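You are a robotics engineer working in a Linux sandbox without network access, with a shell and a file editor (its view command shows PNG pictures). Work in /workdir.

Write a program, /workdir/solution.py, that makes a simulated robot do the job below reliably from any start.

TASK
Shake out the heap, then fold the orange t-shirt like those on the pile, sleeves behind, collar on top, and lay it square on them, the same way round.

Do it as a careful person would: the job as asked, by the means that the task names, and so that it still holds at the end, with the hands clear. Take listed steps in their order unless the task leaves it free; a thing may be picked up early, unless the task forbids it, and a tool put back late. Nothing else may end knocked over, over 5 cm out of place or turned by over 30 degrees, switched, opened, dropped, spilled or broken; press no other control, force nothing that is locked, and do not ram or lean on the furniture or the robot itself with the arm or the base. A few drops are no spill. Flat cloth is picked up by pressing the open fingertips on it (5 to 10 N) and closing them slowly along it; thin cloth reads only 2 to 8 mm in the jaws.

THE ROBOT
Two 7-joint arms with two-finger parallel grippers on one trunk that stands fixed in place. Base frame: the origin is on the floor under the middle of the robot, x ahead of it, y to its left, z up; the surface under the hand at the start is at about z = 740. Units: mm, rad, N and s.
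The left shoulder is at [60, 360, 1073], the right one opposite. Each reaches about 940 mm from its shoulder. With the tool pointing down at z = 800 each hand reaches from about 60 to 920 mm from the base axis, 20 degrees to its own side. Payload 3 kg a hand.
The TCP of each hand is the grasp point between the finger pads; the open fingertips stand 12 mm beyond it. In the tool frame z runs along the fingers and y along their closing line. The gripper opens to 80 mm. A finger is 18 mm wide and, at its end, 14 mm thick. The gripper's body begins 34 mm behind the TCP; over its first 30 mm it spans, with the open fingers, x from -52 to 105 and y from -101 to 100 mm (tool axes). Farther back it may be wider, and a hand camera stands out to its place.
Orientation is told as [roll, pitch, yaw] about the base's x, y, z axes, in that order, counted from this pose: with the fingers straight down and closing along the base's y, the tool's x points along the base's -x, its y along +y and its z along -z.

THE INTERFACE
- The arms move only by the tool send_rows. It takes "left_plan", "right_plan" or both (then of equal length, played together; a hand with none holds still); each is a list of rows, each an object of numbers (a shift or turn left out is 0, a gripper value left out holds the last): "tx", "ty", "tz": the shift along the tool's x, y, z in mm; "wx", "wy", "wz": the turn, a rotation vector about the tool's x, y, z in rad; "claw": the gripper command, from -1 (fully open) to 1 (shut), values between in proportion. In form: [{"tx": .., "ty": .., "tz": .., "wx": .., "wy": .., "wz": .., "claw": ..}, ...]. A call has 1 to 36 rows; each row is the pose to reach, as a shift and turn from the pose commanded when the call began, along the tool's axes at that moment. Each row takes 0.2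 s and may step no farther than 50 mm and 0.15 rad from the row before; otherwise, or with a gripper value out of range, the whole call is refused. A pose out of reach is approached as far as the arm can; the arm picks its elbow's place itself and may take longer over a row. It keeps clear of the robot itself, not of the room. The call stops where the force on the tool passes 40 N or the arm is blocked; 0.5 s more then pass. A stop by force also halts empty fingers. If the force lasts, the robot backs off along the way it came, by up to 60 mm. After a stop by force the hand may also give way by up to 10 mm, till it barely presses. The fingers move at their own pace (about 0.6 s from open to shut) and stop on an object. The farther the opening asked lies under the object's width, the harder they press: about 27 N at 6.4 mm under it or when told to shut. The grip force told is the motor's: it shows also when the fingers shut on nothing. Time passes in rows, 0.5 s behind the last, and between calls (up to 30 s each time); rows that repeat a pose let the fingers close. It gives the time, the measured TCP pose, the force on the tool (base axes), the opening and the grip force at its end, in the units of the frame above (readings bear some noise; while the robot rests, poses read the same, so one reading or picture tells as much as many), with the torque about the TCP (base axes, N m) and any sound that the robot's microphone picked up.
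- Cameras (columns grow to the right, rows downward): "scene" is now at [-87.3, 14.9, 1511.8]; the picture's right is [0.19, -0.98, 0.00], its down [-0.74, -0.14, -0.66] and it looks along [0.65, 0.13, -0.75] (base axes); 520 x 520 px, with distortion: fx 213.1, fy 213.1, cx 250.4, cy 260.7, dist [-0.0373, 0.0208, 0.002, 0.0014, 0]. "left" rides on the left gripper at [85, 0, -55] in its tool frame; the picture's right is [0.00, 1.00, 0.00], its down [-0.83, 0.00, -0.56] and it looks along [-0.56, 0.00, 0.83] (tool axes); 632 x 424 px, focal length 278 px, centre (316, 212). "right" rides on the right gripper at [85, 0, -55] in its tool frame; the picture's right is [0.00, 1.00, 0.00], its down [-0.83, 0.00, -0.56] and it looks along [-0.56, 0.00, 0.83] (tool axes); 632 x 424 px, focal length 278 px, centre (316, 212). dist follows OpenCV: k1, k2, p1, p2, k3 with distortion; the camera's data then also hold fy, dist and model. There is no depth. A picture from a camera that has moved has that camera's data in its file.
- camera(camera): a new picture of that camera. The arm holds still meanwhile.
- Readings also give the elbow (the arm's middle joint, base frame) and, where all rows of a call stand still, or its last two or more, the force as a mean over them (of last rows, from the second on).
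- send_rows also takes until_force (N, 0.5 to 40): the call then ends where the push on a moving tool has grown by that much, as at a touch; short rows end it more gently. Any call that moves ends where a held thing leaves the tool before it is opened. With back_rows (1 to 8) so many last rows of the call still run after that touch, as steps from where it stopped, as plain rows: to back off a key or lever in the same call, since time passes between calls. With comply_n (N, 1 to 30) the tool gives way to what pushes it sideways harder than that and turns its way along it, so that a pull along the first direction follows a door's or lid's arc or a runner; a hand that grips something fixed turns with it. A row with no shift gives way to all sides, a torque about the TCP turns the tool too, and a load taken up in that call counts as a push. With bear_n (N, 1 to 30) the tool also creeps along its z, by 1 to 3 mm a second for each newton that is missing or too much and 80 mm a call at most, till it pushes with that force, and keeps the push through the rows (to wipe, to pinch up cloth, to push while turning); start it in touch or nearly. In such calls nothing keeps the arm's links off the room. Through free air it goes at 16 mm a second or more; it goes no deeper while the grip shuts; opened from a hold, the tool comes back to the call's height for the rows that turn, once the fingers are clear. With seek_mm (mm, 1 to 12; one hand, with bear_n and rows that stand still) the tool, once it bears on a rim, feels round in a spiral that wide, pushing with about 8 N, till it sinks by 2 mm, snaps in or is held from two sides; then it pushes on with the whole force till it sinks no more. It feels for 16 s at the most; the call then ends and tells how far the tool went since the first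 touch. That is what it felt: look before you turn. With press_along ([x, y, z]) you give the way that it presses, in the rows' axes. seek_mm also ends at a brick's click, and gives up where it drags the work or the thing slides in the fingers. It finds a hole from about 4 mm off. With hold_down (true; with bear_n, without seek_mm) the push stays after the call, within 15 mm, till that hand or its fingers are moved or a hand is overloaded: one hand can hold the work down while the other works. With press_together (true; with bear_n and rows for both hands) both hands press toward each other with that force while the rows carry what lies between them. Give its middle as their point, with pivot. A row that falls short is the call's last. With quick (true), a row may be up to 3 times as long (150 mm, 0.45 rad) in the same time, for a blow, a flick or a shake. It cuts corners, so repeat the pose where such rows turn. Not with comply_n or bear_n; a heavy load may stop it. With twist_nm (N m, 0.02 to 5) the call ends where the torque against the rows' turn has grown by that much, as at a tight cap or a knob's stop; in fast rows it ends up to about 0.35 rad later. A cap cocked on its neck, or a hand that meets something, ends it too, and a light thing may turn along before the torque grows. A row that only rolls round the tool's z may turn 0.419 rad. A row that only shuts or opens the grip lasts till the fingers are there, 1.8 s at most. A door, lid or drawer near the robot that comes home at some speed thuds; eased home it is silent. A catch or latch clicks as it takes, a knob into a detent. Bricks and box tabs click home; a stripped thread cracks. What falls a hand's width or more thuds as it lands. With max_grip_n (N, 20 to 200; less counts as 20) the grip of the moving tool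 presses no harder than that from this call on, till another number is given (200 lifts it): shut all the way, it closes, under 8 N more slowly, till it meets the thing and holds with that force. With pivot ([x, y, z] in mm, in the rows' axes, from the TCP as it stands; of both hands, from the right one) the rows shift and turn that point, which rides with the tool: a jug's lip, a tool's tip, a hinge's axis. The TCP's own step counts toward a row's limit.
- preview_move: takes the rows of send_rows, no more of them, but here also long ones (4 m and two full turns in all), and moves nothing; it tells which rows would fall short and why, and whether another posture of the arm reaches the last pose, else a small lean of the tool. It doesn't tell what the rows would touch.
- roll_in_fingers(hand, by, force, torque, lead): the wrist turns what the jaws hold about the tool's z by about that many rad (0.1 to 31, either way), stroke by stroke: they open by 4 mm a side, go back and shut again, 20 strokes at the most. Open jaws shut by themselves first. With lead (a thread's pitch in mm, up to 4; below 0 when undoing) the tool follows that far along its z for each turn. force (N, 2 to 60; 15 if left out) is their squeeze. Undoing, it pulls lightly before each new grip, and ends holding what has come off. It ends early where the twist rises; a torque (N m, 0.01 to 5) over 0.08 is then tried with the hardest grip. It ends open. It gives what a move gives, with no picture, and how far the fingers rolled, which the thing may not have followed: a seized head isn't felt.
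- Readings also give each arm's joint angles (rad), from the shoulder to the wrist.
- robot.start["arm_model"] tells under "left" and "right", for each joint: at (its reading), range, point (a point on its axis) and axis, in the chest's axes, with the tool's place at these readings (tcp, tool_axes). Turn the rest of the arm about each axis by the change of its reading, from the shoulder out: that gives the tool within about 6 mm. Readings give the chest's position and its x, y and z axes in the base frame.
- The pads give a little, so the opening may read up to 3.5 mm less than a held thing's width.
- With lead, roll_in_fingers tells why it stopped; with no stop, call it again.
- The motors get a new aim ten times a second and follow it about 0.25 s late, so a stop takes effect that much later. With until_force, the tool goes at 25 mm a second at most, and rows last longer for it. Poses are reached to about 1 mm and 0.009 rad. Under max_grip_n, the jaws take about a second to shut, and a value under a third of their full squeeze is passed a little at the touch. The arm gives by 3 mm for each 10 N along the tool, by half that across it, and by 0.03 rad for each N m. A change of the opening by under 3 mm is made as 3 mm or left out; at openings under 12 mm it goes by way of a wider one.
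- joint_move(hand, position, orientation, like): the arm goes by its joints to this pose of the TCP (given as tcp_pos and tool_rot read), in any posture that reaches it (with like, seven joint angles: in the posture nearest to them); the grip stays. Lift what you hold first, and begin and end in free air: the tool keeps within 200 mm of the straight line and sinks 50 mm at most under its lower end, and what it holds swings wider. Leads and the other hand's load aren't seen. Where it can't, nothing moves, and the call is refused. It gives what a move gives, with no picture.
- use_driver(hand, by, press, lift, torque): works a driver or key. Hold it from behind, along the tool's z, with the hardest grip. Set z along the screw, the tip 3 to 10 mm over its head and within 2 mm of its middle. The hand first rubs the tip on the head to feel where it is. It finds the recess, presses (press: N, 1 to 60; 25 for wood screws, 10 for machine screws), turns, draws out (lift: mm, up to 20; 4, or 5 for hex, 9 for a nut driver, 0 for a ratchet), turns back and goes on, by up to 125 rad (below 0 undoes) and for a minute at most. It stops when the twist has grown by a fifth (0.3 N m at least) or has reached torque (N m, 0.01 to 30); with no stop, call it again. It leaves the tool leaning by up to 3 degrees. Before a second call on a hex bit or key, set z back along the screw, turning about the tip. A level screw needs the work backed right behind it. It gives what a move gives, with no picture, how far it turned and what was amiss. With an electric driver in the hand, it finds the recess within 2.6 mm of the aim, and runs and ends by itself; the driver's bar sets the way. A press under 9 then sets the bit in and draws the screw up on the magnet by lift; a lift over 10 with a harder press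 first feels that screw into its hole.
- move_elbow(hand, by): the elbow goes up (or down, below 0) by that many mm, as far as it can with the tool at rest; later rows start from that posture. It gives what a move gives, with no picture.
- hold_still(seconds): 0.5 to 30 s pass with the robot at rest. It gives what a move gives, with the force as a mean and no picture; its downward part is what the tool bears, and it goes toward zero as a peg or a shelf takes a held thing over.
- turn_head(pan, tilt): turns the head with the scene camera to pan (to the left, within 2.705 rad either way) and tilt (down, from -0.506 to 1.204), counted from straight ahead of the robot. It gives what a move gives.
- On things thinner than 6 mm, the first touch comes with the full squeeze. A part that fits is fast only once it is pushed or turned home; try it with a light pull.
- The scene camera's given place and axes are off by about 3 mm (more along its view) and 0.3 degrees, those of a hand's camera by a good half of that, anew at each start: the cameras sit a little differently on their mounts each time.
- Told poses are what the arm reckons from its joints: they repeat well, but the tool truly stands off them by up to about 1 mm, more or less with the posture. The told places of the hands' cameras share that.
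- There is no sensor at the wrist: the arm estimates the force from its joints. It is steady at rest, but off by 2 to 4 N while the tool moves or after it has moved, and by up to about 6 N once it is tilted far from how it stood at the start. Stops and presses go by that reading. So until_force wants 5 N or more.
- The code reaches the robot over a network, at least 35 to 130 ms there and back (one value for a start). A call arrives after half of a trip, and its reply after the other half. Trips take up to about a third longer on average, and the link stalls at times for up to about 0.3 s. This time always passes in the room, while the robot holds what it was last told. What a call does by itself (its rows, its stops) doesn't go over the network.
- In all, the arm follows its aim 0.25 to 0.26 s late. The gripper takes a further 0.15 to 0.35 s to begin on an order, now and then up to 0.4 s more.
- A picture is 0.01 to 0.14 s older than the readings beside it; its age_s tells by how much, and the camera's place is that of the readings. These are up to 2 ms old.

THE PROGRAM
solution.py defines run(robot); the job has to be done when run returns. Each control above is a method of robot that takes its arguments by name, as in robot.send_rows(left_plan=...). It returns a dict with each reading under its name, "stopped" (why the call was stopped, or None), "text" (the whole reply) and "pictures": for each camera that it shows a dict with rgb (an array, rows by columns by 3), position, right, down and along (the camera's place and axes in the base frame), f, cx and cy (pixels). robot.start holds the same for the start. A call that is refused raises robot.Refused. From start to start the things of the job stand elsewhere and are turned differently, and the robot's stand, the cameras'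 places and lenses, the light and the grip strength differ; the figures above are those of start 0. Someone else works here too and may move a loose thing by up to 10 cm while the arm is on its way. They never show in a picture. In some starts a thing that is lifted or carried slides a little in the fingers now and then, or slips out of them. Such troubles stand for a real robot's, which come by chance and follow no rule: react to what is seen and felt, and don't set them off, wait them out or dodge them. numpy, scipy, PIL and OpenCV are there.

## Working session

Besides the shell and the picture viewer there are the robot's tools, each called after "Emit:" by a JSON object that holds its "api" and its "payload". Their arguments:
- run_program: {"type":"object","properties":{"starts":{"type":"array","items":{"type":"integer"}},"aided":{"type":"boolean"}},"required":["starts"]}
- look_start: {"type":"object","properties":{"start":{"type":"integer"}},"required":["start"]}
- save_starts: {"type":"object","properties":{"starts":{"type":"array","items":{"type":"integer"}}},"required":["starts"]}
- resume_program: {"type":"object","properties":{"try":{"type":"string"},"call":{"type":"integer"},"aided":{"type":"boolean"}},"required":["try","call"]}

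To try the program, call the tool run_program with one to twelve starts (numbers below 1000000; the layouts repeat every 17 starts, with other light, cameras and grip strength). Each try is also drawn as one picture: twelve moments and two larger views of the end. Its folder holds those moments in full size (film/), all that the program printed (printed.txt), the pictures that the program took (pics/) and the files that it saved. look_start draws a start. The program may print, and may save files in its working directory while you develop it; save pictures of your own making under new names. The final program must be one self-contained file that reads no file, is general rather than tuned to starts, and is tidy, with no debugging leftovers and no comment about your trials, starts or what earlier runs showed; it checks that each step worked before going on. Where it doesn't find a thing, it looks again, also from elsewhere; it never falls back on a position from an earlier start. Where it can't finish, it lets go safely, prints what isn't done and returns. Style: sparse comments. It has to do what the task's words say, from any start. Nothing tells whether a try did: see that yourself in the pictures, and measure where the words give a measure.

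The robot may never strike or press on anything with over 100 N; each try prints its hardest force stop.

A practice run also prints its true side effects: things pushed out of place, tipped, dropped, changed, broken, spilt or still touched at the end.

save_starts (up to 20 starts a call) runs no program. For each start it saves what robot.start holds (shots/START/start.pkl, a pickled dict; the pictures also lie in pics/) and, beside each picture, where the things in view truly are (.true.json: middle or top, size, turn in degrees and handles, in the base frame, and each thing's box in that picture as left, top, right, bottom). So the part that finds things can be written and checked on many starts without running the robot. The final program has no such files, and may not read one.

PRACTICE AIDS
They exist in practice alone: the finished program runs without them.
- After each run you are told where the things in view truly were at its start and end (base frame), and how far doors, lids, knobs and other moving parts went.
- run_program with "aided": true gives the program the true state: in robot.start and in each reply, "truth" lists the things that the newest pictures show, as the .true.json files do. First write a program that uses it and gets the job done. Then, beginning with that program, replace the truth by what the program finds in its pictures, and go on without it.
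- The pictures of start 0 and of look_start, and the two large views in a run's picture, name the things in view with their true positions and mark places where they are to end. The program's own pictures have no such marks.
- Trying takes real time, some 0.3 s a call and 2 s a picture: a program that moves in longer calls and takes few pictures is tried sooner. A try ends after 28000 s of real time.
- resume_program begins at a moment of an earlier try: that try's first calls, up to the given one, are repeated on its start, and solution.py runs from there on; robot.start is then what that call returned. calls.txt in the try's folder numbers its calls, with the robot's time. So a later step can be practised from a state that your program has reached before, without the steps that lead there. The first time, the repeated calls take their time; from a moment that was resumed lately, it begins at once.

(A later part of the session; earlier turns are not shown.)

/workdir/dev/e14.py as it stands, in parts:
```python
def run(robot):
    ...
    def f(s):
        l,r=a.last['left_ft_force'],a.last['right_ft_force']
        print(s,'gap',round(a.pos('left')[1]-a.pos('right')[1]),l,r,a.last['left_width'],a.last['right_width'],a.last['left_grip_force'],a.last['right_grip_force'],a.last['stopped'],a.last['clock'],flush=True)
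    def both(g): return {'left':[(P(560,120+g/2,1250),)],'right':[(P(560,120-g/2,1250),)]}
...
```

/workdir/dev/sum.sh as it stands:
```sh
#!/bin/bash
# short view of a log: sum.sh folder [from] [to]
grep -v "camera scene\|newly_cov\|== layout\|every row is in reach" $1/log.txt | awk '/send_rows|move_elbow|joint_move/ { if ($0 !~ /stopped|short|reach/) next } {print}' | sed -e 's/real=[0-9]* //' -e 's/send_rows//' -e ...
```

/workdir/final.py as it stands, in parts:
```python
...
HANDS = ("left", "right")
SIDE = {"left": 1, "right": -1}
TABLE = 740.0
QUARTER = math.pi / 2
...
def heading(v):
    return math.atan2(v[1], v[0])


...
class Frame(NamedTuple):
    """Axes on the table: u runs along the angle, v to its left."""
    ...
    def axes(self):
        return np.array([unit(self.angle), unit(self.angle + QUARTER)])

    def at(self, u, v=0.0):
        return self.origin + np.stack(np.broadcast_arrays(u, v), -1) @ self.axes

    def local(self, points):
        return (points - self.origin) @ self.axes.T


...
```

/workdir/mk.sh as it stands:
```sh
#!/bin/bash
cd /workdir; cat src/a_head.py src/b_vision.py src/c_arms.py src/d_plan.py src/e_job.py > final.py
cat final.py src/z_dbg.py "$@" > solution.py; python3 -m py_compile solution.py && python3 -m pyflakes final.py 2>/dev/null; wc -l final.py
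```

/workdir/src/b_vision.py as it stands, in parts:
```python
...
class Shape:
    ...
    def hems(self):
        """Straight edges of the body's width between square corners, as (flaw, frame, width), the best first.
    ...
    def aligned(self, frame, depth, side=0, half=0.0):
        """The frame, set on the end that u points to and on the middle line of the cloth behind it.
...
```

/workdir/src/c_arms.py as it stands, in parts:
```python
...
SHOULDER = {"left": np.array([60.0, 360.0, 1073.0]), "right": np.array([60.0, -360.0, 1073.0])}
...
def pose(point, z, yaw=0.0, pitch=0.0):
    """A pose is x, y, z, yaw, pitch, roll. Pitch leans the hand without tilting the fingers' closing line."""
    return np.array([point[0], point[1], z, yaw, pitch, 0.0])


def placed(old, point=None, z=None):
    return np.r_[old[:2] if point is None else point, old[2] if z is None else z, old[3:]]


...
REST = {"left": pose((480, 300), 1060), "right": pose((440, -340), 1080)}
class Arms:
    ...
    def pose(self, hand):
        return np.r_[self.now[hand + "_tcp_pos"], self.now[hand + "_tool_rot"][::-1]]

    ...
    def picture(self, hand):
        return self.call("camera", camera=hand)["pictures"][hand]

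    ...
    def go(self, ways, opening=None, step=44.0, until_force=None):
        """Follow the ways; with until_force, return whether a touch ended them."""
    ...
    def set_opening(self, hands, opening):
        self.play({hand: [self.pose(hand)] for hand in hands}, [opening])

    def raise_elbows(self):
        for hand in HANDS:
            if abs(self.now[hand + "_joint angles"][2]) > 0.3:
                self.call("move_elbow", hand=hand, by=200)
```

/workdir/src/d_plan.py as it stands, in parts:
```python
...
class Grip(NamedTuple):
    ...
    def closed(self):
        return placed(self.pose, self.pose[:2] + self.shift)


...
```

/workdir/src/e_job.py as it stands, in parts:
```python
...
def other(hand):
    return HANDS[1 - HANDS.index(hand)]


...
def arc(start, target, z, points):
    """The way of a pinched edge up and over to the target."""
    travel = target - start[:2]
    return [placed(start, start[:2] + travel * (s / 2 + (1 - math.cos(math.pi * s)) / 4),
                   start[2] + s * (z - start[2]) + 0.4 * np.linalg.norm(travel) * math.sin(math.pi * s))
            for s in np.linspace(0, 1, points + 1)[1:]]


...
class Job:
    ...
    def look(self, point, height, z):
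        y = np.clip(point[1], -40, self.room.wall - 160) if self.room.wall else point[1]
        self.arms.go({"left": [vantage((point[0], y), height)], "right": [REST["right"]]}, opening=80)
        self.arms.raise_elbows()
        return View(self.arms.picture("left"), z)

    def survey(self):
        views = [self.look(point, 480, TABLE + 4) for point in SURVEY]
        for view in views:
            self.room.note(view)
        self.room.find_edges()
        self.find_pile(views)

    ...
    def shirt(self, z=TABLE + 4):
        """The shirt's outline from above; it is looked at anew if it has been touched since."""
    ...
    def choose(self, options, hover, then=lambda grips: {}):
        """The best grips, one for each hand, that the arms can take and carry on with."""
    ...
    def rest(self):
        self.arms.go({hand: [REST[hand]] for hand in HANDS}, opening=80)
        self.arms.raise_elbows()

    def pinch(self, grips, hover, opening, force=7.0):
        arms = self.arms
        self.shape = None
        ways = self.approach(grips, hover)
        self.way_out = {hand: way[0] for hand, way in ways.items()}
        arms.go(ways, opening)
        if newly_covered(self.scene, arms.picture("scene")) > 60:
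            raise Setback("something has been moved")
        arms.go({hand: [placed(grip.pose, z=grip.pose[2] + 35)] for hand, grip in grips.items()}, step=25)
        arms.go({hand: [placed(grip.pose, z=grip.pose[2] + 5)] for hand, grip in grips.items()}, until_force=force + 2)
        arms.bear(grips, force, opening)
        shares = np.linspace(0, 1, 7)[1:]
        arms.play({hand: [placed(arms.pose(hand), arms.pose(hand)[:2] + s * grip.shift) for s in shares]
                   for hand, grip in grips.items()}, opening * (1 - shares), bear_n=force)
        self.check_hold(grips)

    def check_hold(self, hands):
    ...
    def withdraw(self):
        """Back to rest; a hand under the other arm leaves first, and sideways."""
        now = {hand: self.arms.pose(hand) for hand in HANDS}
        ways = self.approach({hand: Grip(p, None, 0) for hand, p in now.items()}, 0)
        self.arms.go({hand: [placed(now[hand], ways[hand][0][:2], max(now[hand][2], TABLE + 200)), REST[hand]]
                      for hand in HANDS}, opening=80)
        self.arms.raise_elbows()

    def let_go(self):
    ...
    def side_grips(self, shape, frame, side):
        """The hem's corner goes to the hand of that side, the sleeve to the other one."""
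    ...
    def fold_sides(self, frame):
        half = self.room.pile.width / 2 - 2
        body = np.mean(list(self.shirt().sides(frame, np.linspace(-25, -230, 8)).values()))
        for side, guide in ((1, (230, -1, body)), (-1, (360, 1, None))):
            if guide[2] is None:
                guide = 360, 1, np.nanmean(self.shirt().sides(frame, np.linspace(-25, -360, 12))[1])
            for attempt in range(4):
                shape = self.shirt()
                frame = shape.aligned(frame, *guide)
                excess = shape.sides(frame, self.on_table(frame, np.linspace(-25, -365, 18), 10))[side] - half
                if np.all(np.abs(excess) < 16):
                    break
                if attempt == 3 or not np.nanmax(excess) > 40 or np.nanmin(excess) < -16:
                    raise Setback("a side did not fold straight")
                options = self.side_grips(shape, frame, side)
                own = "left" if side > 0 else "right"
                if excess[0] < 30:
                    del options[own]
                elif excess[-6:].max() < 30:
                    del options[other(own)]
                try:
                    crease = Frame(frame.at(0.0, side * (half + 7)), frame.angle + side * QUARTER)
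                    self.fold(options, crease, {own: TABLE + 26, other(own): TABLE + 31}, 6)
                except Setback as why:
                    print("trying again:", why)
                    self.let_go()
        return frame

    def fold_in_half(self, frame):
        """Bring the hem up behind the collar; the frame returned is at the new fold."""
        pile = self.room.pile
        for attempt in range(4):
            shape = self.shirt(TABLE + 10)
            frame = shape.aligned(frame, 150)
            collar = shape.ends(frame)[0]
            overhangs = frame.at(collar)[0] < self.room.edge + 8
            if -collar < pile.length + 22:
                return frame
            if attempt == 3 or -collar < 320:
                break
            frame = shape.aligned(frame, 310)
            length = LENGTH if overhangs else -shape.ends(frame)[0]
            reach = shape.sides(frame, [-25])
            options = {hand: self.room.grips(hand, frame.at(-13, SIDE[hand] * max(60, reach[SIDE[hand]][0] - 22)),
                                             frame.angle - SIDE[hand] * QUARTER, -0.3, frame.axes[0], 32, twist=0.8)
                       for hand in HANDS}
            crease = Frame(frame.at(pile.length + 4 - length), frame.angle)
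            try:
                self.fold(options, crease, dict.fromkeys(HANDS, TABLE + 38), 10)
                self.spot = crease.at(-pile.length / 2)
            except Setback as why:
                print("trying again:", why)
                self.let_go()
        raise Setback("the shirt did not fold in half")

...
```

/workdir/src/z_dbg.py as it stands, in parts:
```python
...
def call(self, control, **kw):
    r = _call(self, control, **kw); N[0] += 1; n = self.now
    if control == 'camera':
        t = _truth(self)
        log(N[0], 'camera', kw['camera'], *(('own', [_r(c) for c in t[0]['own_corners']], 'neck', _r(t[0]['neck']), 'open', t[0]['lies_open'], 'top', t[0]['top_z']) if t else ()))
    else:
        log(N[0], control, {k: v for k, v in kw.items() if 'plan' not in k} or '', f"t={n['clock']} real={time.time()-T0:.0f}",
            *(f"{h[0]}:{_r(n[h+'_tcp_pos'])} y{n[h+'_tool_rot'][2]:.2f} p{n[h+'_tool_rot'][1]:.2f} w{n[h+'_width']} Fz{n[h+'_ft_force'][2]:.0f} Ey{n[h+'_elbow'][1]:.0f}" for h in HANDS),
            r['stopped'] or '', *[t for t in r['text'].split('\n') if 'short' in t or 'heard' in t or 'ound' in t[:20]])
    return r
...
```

```bash
cd /workdir; python3 - <<'E'
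import re
p='src/c_arms.py'; s=open(p).read()
old=s[s.index("    def raise_elbows(self):"):]
new='''    def straighten(self, hand):
        """Undo the sideways creep of the elbow; the hand has to be in free air."""
        joints, here = self.now[hand + "_joint angles"], self.pose(hand)
        if abs(joints[2]) > 0.15:
            turn = -SIDE[hand] * heading(here[:2] - SHOULDER[hand][:2])
            like = [turn, joints[1], 0.0, joints[3], 0.0, joints[5], turn + SIDE[hand] * here[3]]
            self.call("joint_move", hand=hand, position=here[:3].tolist(), orientation=here[:2:-1].tolist(),
                      like=[float(angle) for angle in like])
'''
s=s.replace(old,new); open(p,'w').write(s)
p='src/e_job.py'; s=open(p).read()
s=s.replace('''        self.arms.raise_elbows()
        return View''','''        return View''')
s=s.replace('''        self.arms.go({hand: [REST[hand]] for hand in HANDS}, opening=80)
        self.arms.raise_elbows()
''','''        self.arms.go({hand: [REST[hand]] for hand in HANDS}, opening=80)
        for hand in HANDS:
            self.arms.straighten(hand)
''')
s=s.replace('''max(now[hand][2], TABLE + 200)), REST[hand]]
                      for hand in HANDS}, opening=80)
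        self.arms.raise_elbows()
''','''max(now[hand][2], TABLE + 200))]
                      for hand in HANDS}, opening=80)
        self.rest()
''')
open(p,'w').write(s)
p='src/z_dbg.py'; s=open(p).read()
s=s.replace("""w{n[h+'_width']} Fz{n[h+'_ft_force'][2]:.0f} Ey{n[h+'_elbow'][1]:.0f}\"""","""w{n[h+'_width']} g{n[h+'_grip_force']:.0f} Fz{n[h+'_ft_force'][2]:.0f} Ey{n[h+'_elbow'][1]:.0f} q{n[h+'_joint angles'][2]:.1f}\"""")
s=s.replace("{k: v for k, v in kw.items() if 'plan' not in k}","{k: v for k, v in kw.items() if 'plan' not in k and k not in ('like','position','orientation')}")
open(p,'w').write(s)
E
cat > dev/x1.py <<'E'


def run(robot):
    job = Job(robot); job.survey(); job.rest()
    arms = job.arms
    shape = job.shirt(); frame = shape.aligned(shape.hems()[0][1], 230)
    side = 1
    options = job.side_grips(shape, frame, side)
    crease = Frame(frame.at(0.0, side * 98), frame.angle + side * QUARTER)
    z = {'left': TABLE + 26, 'right': TABLE + 31}
    def ways(grips):
        return {hand: arc(grip.closed, crease.at(*(crease.local(grip.closed[:2]) * (-1, 1))), z[hand], 6) for hand, grip in grips.items()}
    grips = job.choose(options, TABLE + 110, ways)
    job.pinch(grips, TABLE + 110, 32)
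    arms.picture('left')
    w = ways(grips)
    for k in (0, 2, 4):
        arms.go({h: w[h][k:k + 2] for h in w}); arms.picture('left')
    arms.set_opening(grips, 26); arms.picture('left')
    arms.go({h: [placed(arms.pose(h), arms.pose(h)[:2] - 30 * crease.axes[0], arms.pose(h)[2] + 3)] for h in grips}); arms.picture('left')
    arms.go({h: [placed(arms.pose(h), z=TABLE + 110)] for h in grips}); arms.picture('left')
    job.withdraw()
    shape = job.shirt(); shape.aligned(frame, 230, -1, 161)
E
./mk.sh dev/x1.py; sed -n 58,66p runs/027_start37/calls.txt
```

```text
1019 final.py
58 106.2 s send_rows
59 108.0 s send_rows
60 113.6 s send_rows
61 114.9 s send_rows
62 119.9 s send_rows
63 123.1 s send_rows
64 124.0 s move_elbow
65 124.0 s camera
66 124.2 s camera
```

Emit:
{"api": "resume_program", "payload": {"try": "027_start37", "call": 62, "aided": true}}

```text
start 37: the program crashed; ended at 138 s after 17 calls; force stops 0; side effects: none; picture: runs/028_start37/film.png
truly, at the start (base frame, mm): orange t-shirt middle [514.0, 80.0, 772.0], its own corners (two of the hem, then the upper outer ends) [[436.0, 67.0, 741.0], [507.0, 83.0, 741.0], [573.0, -14.0, 741.0], [452.0, 151.0, 741.0]], the middle of its top edge [600.0, 65.0, 745.0], 21% lying open; folded orange t-shirt middle [644.0, 292.0, 771.0], turned -111.0 degrees; folded orange t-shirt middle [638.0, 288.0, 750.0], turned -113.0 degrees; honey jar middle [411.0, -345.0, 777.0], turned 0.0 degrees; jam jar middle [411.0, -421.0, 777.0], turned 0.0 degrees; gift crate middle [610.0, -535.0, 763.0], turned -90.0 degrees; leaflet middle [934.0, -485.0, 873.0], turned -90.0 degrees
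truly, at the end (base frame, mm): orange t-shirt middle [589.0, -120.0, 748.0], its own corners (two of the hem, then the upper outer ends) [[801.0, -54.0, 760.0], [799.0, -248.0, 742.0], [514.0, -265.0, 748.0], [508.0, -40.0, 756.0]], the middle of its top edge [395.0, -88.0, 742.0], 67% lying open; honey jar middle [411.0, -345.0, 777.0], turned 0.0 degrees; jam jar middle [411.0, -421.0, 777.0], turned 0.0 degrees; pillar candle middle [411.0, -497.0, 781.0], turned 0.0 degrees; tea tin middle [411.0, -573.0, 780.0], turned 0.0 degrees; gift crate middle [610.0, -535.0, 763.0], turned -90.0 degrees; cinnamon tin middle [411.0, -649.0, 782.0], turned 0.0 degrees
Traceback (most recent call last):
  File "solution.py", line 1080, in run
    shape = job.shirt(); frame = shape.aligned(shape.hems()[0][1], 230)
                                               ~~~~~~~~~~~~^^^
IndexError: list index out of range
```

```bash
cd /workdir; sed -n 44,53p runs/027_start37/calls.txt; grep "joint_move" runs/028_start37/log.txt
```

```text
44 82.2 s send_rows
45 83.6 s send_rows
46 85.5 s send_rows
47 90.0 s send_rows
48 93.2 s send_rows
49 94.1 s move_elbow
50 94.1 s camera
51 94.3 s camera
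52 94.4 s preview_move
53 98.6 s send_rows
12 joint_move {'hand': 'left'} t=134.4 real=722 l:[480, 300, 1060] y0.00 p0.00 w80.0 g0 Fz-0 Ey361 q0.0 r:[440, -340, 1080] y0.00 p0.00 w79.8 g0 Fz-1 Ey-372 q-0.0 
```

Emit:
{"api": "resume_program", "payload": {"try": "027_start37", "call": 47, "aided": true}}

```text
start 37: the program ran to its end; ended at 136 s after 42 calls; force stops 0; side effects: none; picture: runs/029_start37/film.png
truly, at the start (base frame, mm): orange t-shirt middle [514.0, 80.0, 772.0], its own corners (two of the hem, then the upper outer ends) [[436.0, 67.0, 741.0], [507.0, 83.0, 741.0], [573.0, -14.0, 741.0], [452.0, 151.0, 741.0]], the middle of its top edge [600.0, 65.0, 745.0], 21% lying open; folded orange t-shirt middle [644.0, 292.0, 771.0], turned -111.0 degrees; folded orange t-shirt middle [638.0, 288.0, 750.0], turned -113.0 degrees; honey jar middle [411.0, -345.0, 777.0], turned 0.0 degrees; jam jar middle [411.0, -421.0, 777.0], turned 0.0 degrees; gift crate middle [610.0, -535.0, 763.0], turned -90.0 degrees; leaflet middle [934.0, -485.0, 873.0], turned -90.0 degrees
truly, at the end (base frame, mm): orange t-shirt middle [588.0, -113.0, 747.0], its own corners (two of the hem, then the upper outer ends) [[802.0, -46.0, 764.0], [793.0, -249.0, 742.0], [514.0, -265.0, 748.0], [504.0, -32.0, 754.0]], the middle of its top edge [393.0, -91.0, 742.0], 70% lying open; honey jar middle [411.0, -345.0, 777.0], turned 0.0 degrees; jam jar middle [411.0, -421.0, 777.0], turned 0.0 degrees; pillar candle middle [411.0, -497.0, 781.0], turned 0.0 degrees; tea tin middle [411.0, -573.0, 780.0], turned 0.0 degrees; gift crate middle [610.0, -535.0, 763.0], turned -90.0 degrees; cinnamon tin middle [411.0, -649.0, 782.0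], turned 0.0 degrees
```

```bash
cd /workdir; cat dev/mont.py dev/crop.py; ls runs/029_start37/pics | grep left.png | tr '\n' ' '; tail -32 runs/029_start37/log.txt | cut -c1-200
```

```text
import sys
from PIL import Image, ImageDraw
def mont(files,out,cols=2,scale=1.0):
    ims=[Image.open(f).convert('RGB') for f in files]
    w=int(max(i.width for i in ims)*scale); h=int(max(i.height for i in ims)*scale)
    rows=(len(ims)+cols-1)//cols
    W=Image.new('RGB',(cols*w,rows*h))
    for k,(f,i) in enumerate(zip(files,ims)):
        i=i.resize((int(i.width*scale),int(i.height*scale)),Image.LANCZOS)
        ImageDraw.Draw(i).text((4,4),'/'.join(f.split('/')[-3:]).replace('pics/',''),fill='yellow')
        W.paste(i,((k%cols)*w,(k//cols)*h))
    W.save(out)
if __name__=='__main__':
    mont(sys.argv[4:],sys.argv[1],int(sys.argv[2]),float(sys.argv[3]))
import sys,cv2,numpy as np
sys.path.insert(0,'/workdir/dev')
from tv import load,sheet
from base import project
# crop.py out cols x,y,z half_mm files : upright crops round a world point
out,cols,c,half=sys.argv[1],int(sys.argv[2]),np.array([float(v) for v in sys.argv[3].split(',')]),float(sys.argv[4])
ims=[]
for f in sys.argv[5:]:
    p=load(f); d=c-p['position']; d/=np.linalg.norm(d)
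    r=np.cross(d,[0,0,1]); r/=np.linalg.norm(r); u=np.cross(r,d)
    A,B=np.meshgrid(np.linspace(-half,half,520),np.linspace(half*.65,-half*.65,338))
    uv=project(p,c+A[...,None]*r+B[...,None]*u).astype(np.float32)
    im=cv2.remap(p['rgb'],uv[...,0],uv[...,1],cv2.INTER_CUBIC)
    im=np.ascontiguousarray(np.clip(im*(150/np.percentile(p['rgb'],75)),0,255).astype(np.uint8))
    cv2.putText(im,'/'.join(f.split('/')[-3:]).replace('pics/',''),(5,12),0,0.4,(255,255,0)); ims.append(im)
sheet(ims,cols,out)
062_left.png 064_left.png 067_left.png 069_left.png 072_left.png 077_left.png 079_left.png 089_left.png 091_left.png 093_left.png 095_left.png 097_left.png 099_left.png 102_left.png 107_left.png 16 camera left own [[793, 72, 744], [789, -249, 742], [514, -264, 749], [510, 85, 749]] neck [393, -91, 742] open 0.9 top 777.0
17 camera scene own [[793, 72, 744], [789, -249, 742], [514, -264, 749], [510, 85, 749]] neck [393, -91, 742] open 0.9 top 777.0
== hems [(np.float64(5.0), ([795, -92], -0.019), 324)]
== aligned (([804, -91], -0.008), 'ends', [-421, 0], {1: [164, 161, 161, 161, 161, 161, 161, 162, 162, 162, 162, 204, 206, 207, 205, 187, 181, 163, 133, 80], -1: [163, 163, 161, 161, 161, 161, 162, 16
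   preview {'l': [-0.01, -0.15], 'r': [-0.01, -0.3]} every row is in reach
== choose {'left': ([778, 65], [-0.01, -0.15], 29), 'right': ([475, 82], [-0.01, -0.3], 61)}
18 send_rows  t=115.0 real=529 l:[779, 65, 850] y-0.01 p-0.15 w32.5 g0 Fz-1 Ey252 q0.1 r:[476, 80, 850] y-0.01 p-0.30 w32.2 g0 Fz1 Ey-249 q0.5 
19 camera scene own [[793, 72, 744], [789, -249, 742], [514, -264, 749], [510, 85, 749]] neck [393, -91, 742] open 0.9 top 777.0
== newly_covered 0
20 send_rows  t=117.0 real=531 l:[778, 65, 790] y-0.01 p-0.15 w32.5 g0 Fz-1 Ey245 q0.1 r:[475, 83, 790] y-0.01 p-0.30 w32.2 g0 Fz1 Ey-227 q0.4 
21 send_rows {'until_force': 9.0} t=118.8 real=536 l:[777, 64, 760] y-0.01 p-0.15 w32.5 g0 Fz1 Ey244 q0.1 r:[475, 82, 760] y-0.01 p-0.30 w32.2 g0 Fz1 Ey-217 q0.3 
22 send_rows {'bear_n': 7.0} t=119.9 real=540 l:[779, 64, 756] y-0.01 p-0.15 w32.5 g0 Fz6 Ey244 q0.1 r:[476, 82, 756] y-0.01 p-0.30 w31.9 g0 Fz5 Ey-215 q0.3 
23 send_rows {'bear_n': 7.0} t=121.7 real=551 l:[780, 50, 756] y-0.01 p-0.16 w3.2 g6 Fz8 Ey238 q0.1 r:[476, 68, 756] y-0.01 p-0.30 w5.2 g7 Fz6 Ey-221 q0.3 
24 camera left own [[793, 62, 745], [789, -245, 741], [514, -264, 749], [511, 78, 746]] neck [394, -90, 742] open 0.89 top 777.0
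25 send_rows  t=123.3 real=565 l:[777, 24, 783] y-0.01 p-0.15 w2.3 g41 Fz-1 Ey227 q0.1 r:[475, 32, 797] y-0.01 p-0.30 w5.2 g7 Fz2 Ey-248 q0.3 
26 camera left own [[795, 34, 772], [789, -245, 741], [514, -264, 749], [508, 42, 774]] neck [393, -91, 742] open 0.82 top 803.0
27 send_rows  t=124.3 real=577 l:[777, -10, 792] y-0.01 p-0.15 w2.3 g41 Fz0 Ey213 q0.1 r:[474, -14, 806] y-0.01 p-0.30 w5.2 g6 Fz1 Ey-269 q0.3 
28 camera left own [[796, -1, 780], [789, -245, 741], [514, -264, 749], [506, -3, 782]] neck [393, -91, 742] open 0.74 top 812.0
29 send_rows  t=125.5 real=591 l:[776, -35, 766] y-0.01 p-0.20 w2.3 g41 Fz1 Ey203 q0.0 r:[474, -48, 771] y-0.01 p-0.29 w5.2 g7 Fz1 Ey-267 q0.2 
30 camera left own [[796, -29, 759], [789, -245, 741], [514, -264, 749], [505, -33, 753]] neck [393, -91, 742] open 0.71 top 779.0
31 send_rows  t=126.8 real=606 l:[776, -35, 766] y-0.01 p-0.20 w26.4 g0 Fz1 Ey203 q0.0 r:[474, -47, 771] y-0.01 p-0.29 w26.4 g0 Fz1 Ey-267 q0.2 
32 camera left own [[797, -15, 755], [789, -245, 741], [514, -264, 749], [508, -28, 753]] neck [393, -91, 742] open 0.71 top 777.0
33 send_rows  t=127.9 real=616 l:[776, -66, 769] y-0.01 p-0.28 w26.4 g0 Fz-1 Ey193 q0.0 r:[474, -78, 774] y-0.01 p-0.30 w26.4 g0 Fz1 Ey-278 q0.2 
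34 camera left own [[799, -46, 758], [792, -248, 742], [514, -265, 748], [505, -34, 757]] neck [393, -91, 742] open 0.69 top 782.0
35 send_rows  t=128.9 real=623 l:[776, -65, 850] y-0.01 p-0.28 w26.4 g0 Fz-1 Ey198 q0.0 r:[474, -78, 850] y-0.00 p-0.29 w26.4 g0 Fz2 Ey-303 q0.3 
36 camera left own [[802, -46, 764], [793, -249, 742], [514, -265, 748], [504, -32, 754]] neck [393, -91, 742] open 0.7 top 777.0
37 send_rows  t=130.8 real=629 l:[776, -65, 940] y-0.01 p-0.28 w80.0 g0 Fz-1 Ey204 q0.0 r:[474, -294, 940] y0.00 p-0.30 w79.8 g0 Fz-1 Ey-352 q0.1 
38 send_rows  t=133.7 real=631 l:[480, 301, 1058] y-0.01 p-0.01 w80.0 g0 Fz0 Ey371 q-0.1 r:[440, -340, 1080] y-0.00 p0.01 w79.8 g0 Fz0 Ey-369 q-0.0 
39 send_rows  t=136.2 real=632 l:[588, -40, 1186] y0.01 p0.25 w80.0 g0 Fz-0 Ey234 q0.2 r:[440, -340, 1081] y-0.00 p-0.00 w79.8 g0 Fz0 Ey-370 q-0.0 
40 camera left own [[802, -46, 764], [793, -249, 742], [514, -265, 748], [504, -32, 754]] neck [393, -91, 742] open 0.7 top 777.0
41 camera scene own [[802, -46, 764], [793, -249, 742], [514, -265, 748], [504, -32, 754]] neck [393, -91, 742] open 0.7 top 777.0
== aligned (([807, -92], -0.004), 'ends', [-422, 0], {1: [85, 85, 87, 91, 93, 93, 95, 97, 95, 95, 95, 95, 93, 92, 92, 92, 92, 92, 92, 86], -1: [165, 161, 159, 159, 161, 161, 161, 161, 161, 161, 161, 1
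```

```bash
cd /workdir; S=runs/029_start37/pics; python3 dev/mont.py v/a.png 3 0.8 $S/089_left.png $S/091_left.png $S/093_left.png $S/095_left.png $S/097_left.png $S/099_left.png $S/102_left.png $S/107_left.png
```

```text
(no output)
```

View /workdir/v/a.png

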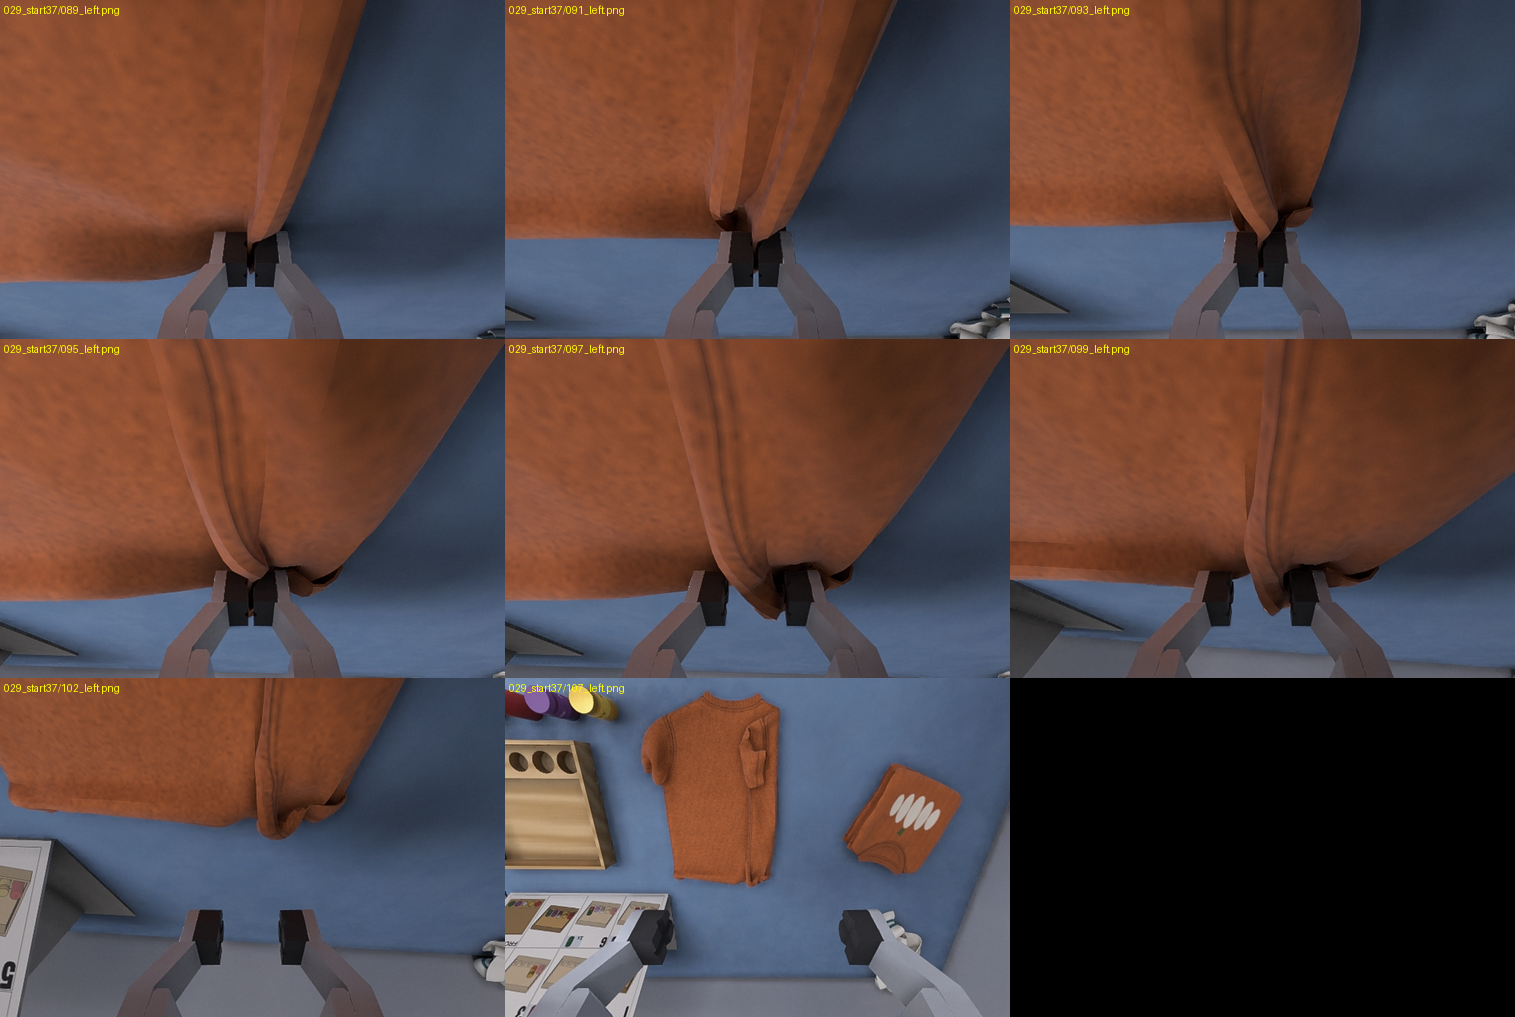

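```bash
cd /workdir; python3 - <<'E'
p='src/e_job.py'; s=open(p).read()
s=s.replace("0.4 * np.linalg.norm(travel) * math.sin(math.pi * s))","(0.37 * np.linalg.norm(travel) + 24) * math.sin(math.pi * s))")
s=s.replace("""opening * (1 - shares), bear_n=force)
""","""opening * (1 - shares), bear_n=force)
        arms.set_opening(grips, 0)
""")
s=s.replace("other(own): TABLE + 31}, 6)","other(own): TABLE + 31}, 10)")
s=s.replace("dict.fromkeys(HANDS, TABLE + 38), 10)","dict.fromkeys(HANDS, TABLE + 38), 16)")
open(p,'w').write(s)
E
./mk.sh
```

```text
1020 final.py
```

Emit:
{"api": "resume_program", "payload": {"try": "027_start37", "call": 47, "aided": true}}

```text
start 37: the program ran to its end; ended at 2005 s after 920 calls; force stops 0; side effects: none; picture: runs/030_start37/film.png
truly, at the start (base frame, mm): orange t-shirt middle [514.0, 80.0, 772.0], its own corners (two of the hem, then the upper outer ends) [[436.0, 67.0, 741.0], [507.0, 83.0, 741.0], [573.0, -14.0, 741.0], [452.0, 151.0, 741.0]], the middle of its top edge [600.0, 65.0, 745.0], 21% lying open; folded orange t-shirt middle [644.0, 292.0, 771.0], turned -111.0 degrees; folded orange t-shirt middle [638.0, 288.0, 750.0], turned -113.0 degrees; honey jar middle [411.0, -345.0, 777.0], turned 0.0 degrees; jam jar middle [411.0, -421.0, 777.0], turned 0.0 degrees; gift crate middle [610.0, -535.0, 763.0], turned -90.0 degrees; leaflet middle [934.0, -485.0, 873.0], turned -90.0 degrees
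truly, at the end (base frame, mm): orange t-shirt middle [687.0, -40.0, 746.0], its own corners (two of the hem, then the upper outer ends) [[809.0, 94.0, 762.0], [783.0, -180.0, 758.0], [585.0, -194.0, 747.0], [607.0, 132.0, 741.0]], the middle of its top edge [508.0, -22.0, 742.0], 73% lying open; honey jar middle [411.0, -345.0, 777.0], turned 0.0 degrees; jam jar middle [411.0, -421.0, 777.0], turned 0.0 degrees; folded orange t-shirt middle [644.0, 292.0, 771.0], turned -111.0 degrees; pillar candle middle [411.0, -497.0, 781.0], turned 0.0 degrees; folded orange t-shirt middle [638.0, 288.0, 750.0], turned -113.0 degrees; tea tin middle [411.0, -573.0, 780.0], turned 0.0 degrees; gift crate middle [610.0, -535.0, 763.0], turned -90.0 degrees; cinnamon tin middle [411.0, -649.0, 782.0], turned 0.0 degrees
trying again: no cloth in the left hand
starting over: the shirt did not fold in half
starting over: the shirt would not lie flat
starting over: the shirt would not lie flat
starting over: the shirt would not lie flat
starting over: the shirt would not lie flat
not done: shaking out, folding and stacking the shirt
```

```bash
cd /workdir; grep -v "camera scene\|newly" runs/030_start37/log.txt | sed -n '/>> fold_sides/,/did not fold in half/p' | sed -e 's/real=[0-9]* //' -e 's/send_rows//' -e 's/, /,/g'| cut -c1-250
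```

```text
>> fold_sides
== aligned (([803,-91],-0.006),'ends',[-419,0],{1: [164,161,159,161,161,161,161,161,161,162,162,202,204,208,206,186,182,163,129,79],-1: [162,163,161,161,161,161,163,161,162,162,162,180,194,204,204,198,191,175,141,95]})
   preview {'l': [-0.01,-0.15],'r': [-0.01,-0.3]} every row is in reach
== choose {'left': ([777,65],[-0.01,-0.15],26),'right': ([474,80],[-0.01,-0.3],63)}
16   t=109.5 l:[775,64,849] y-0.01 p-0.14 w32.5 g0 Fz0 Ey262 q0.2 r:[472,78,851] y0.00 p-0.30 w32.2 g0 Fz1 Ey-249 q0.5 
18   t=110.9 l:[777,65,790] y-0.01 p-0.15 w32.5 g0 Fz0 Ey256 q0.1 r:[474,80,789] y-0.01 p-0.30 w32.2 g0 Fz1 Ey-227 q0.4 
19  {'until_force': 9.0} t=113.4 l:[777,65,760] y-0.01 p-0.15 w32.5 g0 Fz2 Ey253 q0.1 r:[474,81,759] y-0.00 p-0.30 w32.2 g0 Fz1 Ey-214 q0.3 
20  {'bear_n': 7.0} t=114.6 l:[778,65,757] y-0.01 p-0.15 w32.5 g0 Fz4 Ey253 q0.1 r:[476,81,756] y-0.00 p-0.30 w31.9 g0 Fz4 Ey-213 q0.3 
21  {'bear_n': 7.0} t=116.4 l:[779,51,756] y-0.01 p-0.15 w2.9 g8 Fz8 Ey246 q0.1 r:[476,67,757] y-0.00 p-0.30 w3.8 g41 Fz6 Ey-219 q0.3 
22   t=117.2 l:[779,51,756] y-0.01 p-0.15 w2.9 g7 Fz7 Ey246 q0.1 r:[476,67,757] y-0.00 p-0.30 w3.8 g41 Fz6 Ey-219 q0.3 
23   t=119.7 l:[776,-35,763] y-0.01 p-0.20 w2.6 g7 Fz2 Ey208 q0.1 r:[472,-46,767] y-0.01 p-0.30 w3.8 g41 Fz0 Ey-262 q0.2 
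24   t=120.9 l:[775,-35,762] y-0.01 p-0.19 w25.5 g0 Fz2 Ey208 q0.1 r:[472,-46,767] y-0.01 p-0.30 w25.8 g0 Fz0 Ey-262 q0.2 
25   t=122.4 l:[775,-64,850] y-0.01 p-0.20 w25.8 g0 Fz-1 Ey198 q0.1 r:[472,-76,850] y-0.01 p-0.30 w25.8 g0 Fz1 Ey-301 q0.3 
26   t=124.2 l:[775,-64,940] y-0.01 p-0.20 w80.0 g0 Fz-0 Ey201 q0.1 r:[471,-295,940] y-0.01 p-0.30 w80.0 g0 Fz1 Ey-354 q0.1 
27   t=127.2 l:[481,302,1061] y-0.01 p-0.00 w80.0 g0 Fz1 Ey361 q0.0 r:[440,-339,1081] y-0.01 p-0.00 w80.0 g0 Fz1 Ey-375 q-0.1 
28   t=129.6 l:[588,-40,1187] y0.00 p0.25 w80.0 g0 Fz1 Ey237 q0.3 r:[440,-340,1080] y0.00 p-0.00 w80.0 g0 Fz1 Ey-375 q-0.1 
29 camera left own [[794,-43,766],[790,-237,741],[518,-265,748],[507,-37,755]] neck [393,-91,742] open 0.7 top 776.0
== aligned (([813,-81],0.021),'ends',[-429,0],{1: [86,87,87,90,90,90,91,91,92,90,91,89,87,88,88,89,89,90,90,88],-1: [164,162,161,161,160,162,161,163,163,162,162,163,185,202,204,202,195,185,162,118]})
== aligned (([813,-81],0.018),'ends',[-429,0],{1: [87,87,87,90,90,91,91,91,92,90,90,89,87,88,88,88,89,89,89,88],-1: [163,161,161,160,160,161,161,163,163,162,162,163,185,203,204,202,196,185,163,118]})
   preview {'r': [0.02,-0.15],'l': [0.02,-0.3]} every row is in reach
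== choose {'right': ([789,-237],[0.02,-0.15],23),'left': ([487,-274],[0.02,-0.3],14)}
31   t=133.7 l:[484,-274,849] y0.02 p-0.30 w32.5 g0 Fz0 Ey124 q0.2 r:[788,-238,850] y0.02 p-0.15 w32.5 g0 Fz2 Ey-312 q-0.0 
33   t=135.1 l:[487,-274,790] y0.02 p-0.30 w32.5 g0 Fz0 Ey111 q0.2 r:[789,-238,790] y0.01 p-0.15 w32.5 g0 Fz0 Ey-308 q-0.0 
34  {'until_force': 9.0} t=136.9 l:[487,-274,760] y0.02 p-0.30 w32.5 g0 Fz1 Ey106 q0.2 r:[789,-237,760] y0.01 p-0.15 w32.5 g0 Fz1 Ey-307 q-0.0 
35  {'bear_n': 7.0} t=138.1 l:[488,-274,757] y0.02 p-0.30 w32.5 g0 Fz5 Ey105 q0.2 r:[790,-237,757] y0.01 p-0.15 w32.5 g0 Fz6 Ey-307 q-0.0 
36  {'bear_n': 7.0} t=139.8 l:[488,-261,757] y0.02 p-0.31 w4.1 g9 Fz6 Ey110 q0.1 r:[790,-222,757] y0.02 p-0.15 w2.9 g9 Fz8 Ey-301 q-0.0 
37   t=140.6 l:[488,-261,757] y0.02 p-0.31 w4.1 g9 Fz7 Ey110 q0.1 r:[790,-222,757] y0.02 p-0.15 w2.9 g10 Fz8 Ey-301 q-0.0 
38   t=143.3 l:[484,-110,767] y0.02 p-0.29 w4.1 g8 Fz1 Ey171 q0.1 r:[786,-137,763] y0.02 p-0.15 w2.9 g9 Fz3 Ey-263 q-0.0 
39   t=144.5 l:[484,-110,768] y0.02 p-0.29 w26.1 g0 Fz0 Ey171 q0.1 r:[786,-137,762] y0.02 p-0.15 w25.8 g0 Fz3 Ey-263 q-0.0 
40   t=145.8 l:[484,-79,850] y0.02 p-0.29 w26.1 g0 Fz-1 Ey215 q0.1 r:[786,-108,850] y0.02 p-0.15 w25.8 g0 Fz1 Ey-257 q-0.0 
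41   t=148.4 l:[483,121,940] y0.02 p-0.29 w80.0 g0 Fz0 Ey326 q0.1 r:[786,-108,941] y0.02 p-0.15 w80.0 g0 Fz-0 Ey-264 q-0.0 
42   t=151.7 l:[480,300,1060] y0.00 p0.00 w80.0 g0 Fz0 Ey387 q-0.2 r:[440,-339,1080] y0.00 p0.00 w80.0 g0 Fz1 Ey-385 q-0.1 
43 joint_move {'hand': 'left'} t=152.8 l:[480,300,1060] y0.00 p0.00 w80.0 g0 Fz0 Ey364 q0.0 r:[441,-339,1080] y-0.00 p0.00 w80.0 g0 Fz0 Ey-385 q-0.1 
44   t=156.0 l:[571,-39,1189] y0.00 p0.20 w80.0 g0 Fz-1 Ey252 q0.3 r:[439,-340,1080] y-0.00 p0.00 w80.0 g0 Fz0 Ey-385 q-0.1 
45 camera left own [[795,-45,765],[796,-133,754],[516,-79,759],[509,-33,753]] neck [394,-91,742] open 0.53 top 779.0
== aligned (([821,-84],0.011),'ends',[-436,0],{1: [87,87,88,90,90,90,90,91,91,91,89,90,88,88,88,88,89,89,89,89],-1: [89,91,93,94,96,98,98,97,97,97,97,97,96,96,98,96,96,95,95,93]})
>> fold_in_half
== aligned (([821,-85],0.031),'ends',[-438,0],{1: [88,89,90,92,93,94,94,95,96,96,95,95,94,95,95,96,97,97,98,98],-1: [88,89,90,92,93,95,94,93,93,92,92,91,90,90,91,88,88,87,86,84]})
== aligned (([822,-85],0.021),'ends',[-438,0],{1: [89,89,90,92,93,93,93,94,94,95,93,93,92,92,93,93,94,94,94,95],-1: [87,89,90,92,94,95,95,94,94,94,93,93,92,92,93,91,91,90,90,87]})
   preview {'l': [-1.02,-0.42],'r': [1.46,-0.3]} every row is in reach
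== choose {'left': ([807,-19],[-1.02,-0.42],32),'right': ([810,-151],[1.46,-0.3],25)}
47   t=160.6 l:[806,-20,850] y-1.02 p-0.42 w32.2 g0 Fz-0 Ey265 q0.4 r:[811,-149,852] y1.46 p-0.30 w32.2 g0 Fz1 Ey-296 q0.0 
49   t=162.1 l:[807,-18,790] y-1.02 p-0.42 w32.2 g0 Fz-1 Ey259 q0.4 r:[810,-151,790] y1.46 p-0.30 w32.2 g0 Fz2 Ey-295 q0.0 
50  {'until_force': 9.0} t=163.9 l:[808,-19,761] y-1.02 p-0.42 w32.2 g1 Fz2 Ey254 q0.4 r:[810,-151,761] y1.46 p-0.30 w32.2 g0 Fz3 Ey-294 q0.1 
51  {'bear_n': 7.0} t=165.1 l:[808,-20,760] y-1.02 p-0.42 w32.2 g0 Fz6 Ey252 q0.4 r:[810,-150,760] y1.46 p-0.30 w32.2 g0 Fz5 Ey-294 q0.1 
52  {'bear_n': 7.0} t=166.9 l:[799,-27,761] y-1.02 p-0.43 w0.0 g32 Fz8 Ey253 q0.4 r:[796,-148,760] y1.46 p-0.30 w2.0 g41 Fz7 Ey-293 q0.1 
53   t=167.6 l:[799,-27,761] y-1.02 p-0.43 w0.0 g32 Fz8 Ey253 q0.4 r:[796,-148,760] y1.46 p-0.30 w2.0 g41 Fz7 Ey-293 q0.1 
PRINT trying again: no cloth in the left hand
>> let_go
54   t=170.5 l:[799,-26,762] y-1.02 p-0.43 w44.4 g0 Fz3 Ey254 q0.4 r:[797,-148,761] y1.46 p-0.30 w44.4 g0 Fz2 Ey-294 q0.1 
55   t=171.8 l:[798,-28,864] y-1.02 p-0.42 w44.7 g0 Fz-0 Ey263 q0.4 r:[794,-147,865] y1.46 p-0.30 w44.4 g0 Fz1 Ey-300 q0.1 
56   t=173.3 l:[798,-28,940] y-1.02 p-0.42 w79.5 g0 Fz-1 Ey269 q0.4 r:[795,-147,940] y1.46 p-0.30 w79.5 g0 Fz1 Ey-304 q0.1 
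57   t=177.0 l:[480,300,1059] y0.00 p-0.01 w79.5 g0 Fz-0 Ey346 q0.2 r:[442,-341,1081] y0.00 p0.00 w79.5 g0 Fz-0 Ey-388 q-0.1 
58 joint_move {'hand': 'left'} t=178.8 l:[481,300,1059] y0.00 p-0.01 w79.5 g0 Fz-0 Ey364 q0.0 r:[442,-341,1080] y0.00 p0.00 w79.5 g0 Fz0 Ey-388 q-0.1 
59   t=182.0 l:[572,-40,1189] y0.00 p0.20 w79.5 g0 Fz-1 Ey252 q0.3 r:[440,-339,1080] y0.00 p-0.01 w79.5 g0 Fz0 Ey-388 q-0.1 
60 camera left own [[795,-53,762],[800,-135,757],[522,-78,759],[515,-32,753]] neck [400,-90,742] open 0.52 top 779.0
== aligned (([817,-90],-0.004),'ends',[-424,0],{1: [87,89,91,91,93,93,95,94,94,94,92,92,90,90,90,90,90,90,90,87],-1: [87,89,89,91,93,93,93,94,94,94,92,92,92,92,92,92,92,92,90,89]})
== aligned (([817,-89],0.001),'ends',[-425,0],{1: [86,88,90,90,92,92,94,95,95,95,93,93,91,91,91,91,91,91,91,89],-1: [88,90,90,92,94,94,94,94,93,93,91,91,91,91,91,91,91,91,89,87]})
   preview {'l': [-1.04,-0.42],'r': [1.44,-0.3]} every row is in reach
== choose {'left': ([804,-25],[-1.04,-0.42],32),'right': ([804,-155],[1.44,-0.3],26)}
62   t=186.0 l:[803,-24,849] y-1.04 p-0.42 w31.6 g0 Fz-0 Ey265 q0.4 r:[803,-154,850] y1.44 p-0.30 w32.2 g0 Fz1 Ey-296 q0.0 
64   t=187.4 l:[804,-25,790] y-1.04 p-0.42 w31.6 g0 Fz-1 Ey257 q0.4 r:[804,-155,789] y1.44 p-0.30 w32.2 g0 Fz-0 Ey-295 q0.0 
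65  {'until_force': 9.0} t=189.9 l:[804,-25,762] y-1.04 p-0.42 w31.6 g0 Fz2 Ey252 q0.4 r:[804,-156,761] y1.44 p-0.30 w32.2 g0 Fz2 Ey-295 q0.0 
66  {'bear_n': 7.0} t=191.2 l:[805,-26,761] y-1.04 p-0.42 w31.6 g0 Fz4 Ey251 q0.4 r:[804,-155,760] y1.44 p-0.30 w32.2 g0 Fz6 Ey-294 q0.0 
67  {'bear_n': 7.0} t=193.0 l:[796,-32,760] y-1.04 p-0.43 w1.4 g0 Fz7 Ey251 q0.4 r:[791,-153,760] y1.44 p-0.30 w3.2 g4 Fz6 Ey-294 q0.1 
68   t=193.8 l:[796,-32,760] y-1.04 p-0.43 w1.4 g0 Fz8 Ey251 q0.4 r:[791,-153,760] y1.44 p-0.30 w3.2 g5 Fz6 Ey-294 q0.1 
69   t=197.5 l:[453,-32,774] y-1.04 p-0.42 w0.0 g31 Fz-0 Ey226 q0.2 r:[458,-154,775] y1.44 p-0.30 w3.2 g4 Fz2 Ey-304 q0.4 
70   t=203.1 l:[453,-32,773] y-1.04 p-0.42 w26.1 g0 Fz-1 Ey226 q0.2 r:[458,-154,775] y1.44 p-0.30 w26.4 g0 Fz1 Ey-304 q0.4 
71   t=205.0 l:[424,-32,850] y-1.04 p-0.42 w26.1 g0 Fz-0 Ey260 q0.3 r:[428,-155,850] y1.44 p-0.30 w26.4 g0 Fz0 Ey-313 q0.4 
72   t=206.4 l:[425,-33,940] y-1.04 p-0.42 w79.8 g0 Fz-0 Ey300 q0.8 r:[427,-154,940] y1.44 p-0.30 w79.5 g0 Fz1 Ey-329 q0.4 
73   t=210.1 l:[479,299,1060] y0.00 p0.00 w79.8 g0 Fz-1 Ey301 q0.5 r:[442,-340,1080] y0.00 p0.00 w79.5 g0 Fz1 Ey-281 q0.4 
74 joint_move {'hand': 'left'} t=211.8 l:[479,299,1061] y0.00 p0.00 w79.8 g0 Fz0 Ey364 q0.0 r:[441,-340,1080] y0.00 p0.00 w79.5 g0 Fz1 Ey-281 q0.4 
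75 joint_move {'hand': 'right'} t=213.3 l:[479,299,1061] y0.00 p0.00 w79.8 g0 Fz0 Ey363 q0.0 r:[442,-340,1079] y0.00 p0.00 w79.5 g0 Fz1 Ey-364 q0.0 
76   t=215.9 l:[549,-41,1179] y0.00 p0.35 w79.8 g0 Fz-0 Ey248 q0.3 r:[440,-340,1080] y-0.00 p0.00 w79.5 g0 Fz1 Ey-364 q0.0 
77 camera left own [[590,-143,787],[445,-130,760],[521,-79,759],[514,-32,754]] neck [399,-90,742] open 0.3 top 797.0
== aligned (([643,-89],0.005),'ends',[-251,0],{1: [92,92,93,93,91,91,91,93,93,93,91,63,0,0,0,0,0,0,0,0],-1: [94,92,91,91,91,91,91,93,93,91,89,73,0,0,0,0,0,0,0,0]})
PRINT starting over: the shirt did not fold in half
```

```bash
cd /workdir; S=runs/030_start37/pics; L=$(ls $S/*_left.png | sed -n '8,27p'); python3 dev/tv.py v/a.png 5 0.55 330,900,-330,230 $L; dev/sum.sh runs/030_start37 | grep -v "^== aligned\|choose" | sed -n '28,75p' | cut -c1-200
```

```text
104 camera left own [[539,95,773],[604,100,773],[521,-186,746],[502,87,741]] neck [399,-131,742] open 0.39 top 799.0
== hems [((6.6),([394,-16],-3.22),305),((8.6),([390,-5],-3.255),284),((10.6),([397,-2],-3.3),292)]
== lies_ready False
>> spread_by_hem
122 camera left own [[767,88,742],[655,57,742],[699,-223,748],[647,75,745]] neck [726,-162,746] open 0.32 top 795.0
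124 camera left own [[767,88,742],[655,57,742],[699,-223,748],[647,75,745]] neck [726,-162,746] open 0.32 top 795.0
== hems [((5.5),([675,-77],-2.982),314),((7.2),([678,-73],-3.004),321)]
== lies_ready False
>> spread_by_hem
143 camera left own [[509,134,751],[465,-177,748],[771,-215,753],[805,103,747]] neck [725,-109,753] open 0.6 top 788.0
== hems [((15.4),([481,-41],-3.238),271)]
== lies_ready False
>> spread_by_hem
153  {'until_force': 5} t=383.0 l:[493,96,1254] y-1.67 p-0.00 w3.2 g41 Fz-1 Ey329 q0.3 r:[467,-160,1254] y1.47 p-0.00 w2.6 g42 Fz0 Ey-373 q-0.0 stopped in row 3 (left hand): the force on the tool chan
164 camera left own [[809,98,773],[758,-188,747],[506,-257,748],[555,125,741]] neck [423,-29,742] open 0.82 top 773.0
== hems [((5.1),([812,-47],-0.106),304),((6.5),([815,-56],-0.133),287)]
== lies_ready False
>> spread_by_hem
183 camera left own [[849,83,753],[772,-207,751],[537,-209,747],[527,175,746]] neck [437,-56,742] open 0.87 top 767.0
== hems [((4.4),([828,-70],-0.157),308)]
== lies_ready False
>> spread_by_hem
202 camera left own [[822,90,742],[822,-179,765],[545,-224,747],[494,158,747]] neck [428,-91,742] open 0.93 top 765.0
== hems [((12.2),([825,-48],0.034),296)]
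== lies_ready False
>> spread_by_hem
209  {'bear_n': 7.0} t=504.7 l:[799,77,756] y-1.54 p-0.00 w6.1 g2 Fz3 Ey261 q0.3 r:[808,-175,756] y1.34 p-0.01 w4.9 g4 Fz4 Ey-301 q0.2 stopped in row 5 (right hand): the held thing left the tool
223 camera left own [[837,89,742],[793,-201,753],[513,-190,747],[582,161,741]] neck [423,-17,742] open 0.89 top 772.0
== hems [((6.5),([816,-70],-0.155),312)]
== lies_ready False
>> spread_by_hem
242 camera left own [[813,97,741],[809,-187,750],[530,-191,747],[580,158,741]] neck [440,-32,742] open 0.86 top 772.0
== hems [((5.6),([822,-62],-0.076),317),((7.3),([827,-51],-0.048),294)]
== lies_ready False
>> spread_by_hem
262 camera left own [[820,96,742],[812,-195,745],[541,-186,748],[600,153,741]] neck [456,-19,742] open 0.85 top 775.0
== hems [((4.7),([841,-59],-0.086),303),((5.1),([834,-67],-0.125),321)]
== lies_ready False
>> spread_by_hem
PRINT starting over: the shirt would not lie flat
>> let_go
>> shake_out
285 camera left own [[806,89,742],[794,-206,742],[529,-189,748],[581,123,741]] neck [448,-18,742] open 0.84 top 771.0
== hems [((3.8),([827,-70],-0.084),309),((5.3),([822,-77],-0.111),324),((7.8),([685,118],1.355),317)]
== lies_ready False
>> spread_by_hem
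304 camera left own [[800,93,750],[795,-194,742],[529,-176,748],[582,125,741]] neck [452,-9,742] open 0.83 top 768.0
== hems [((5.3),([823,-63],-0.045),310),((6.2),([819,-68],-0.069),321),((10.1),([683,126],1.344),302)]
```

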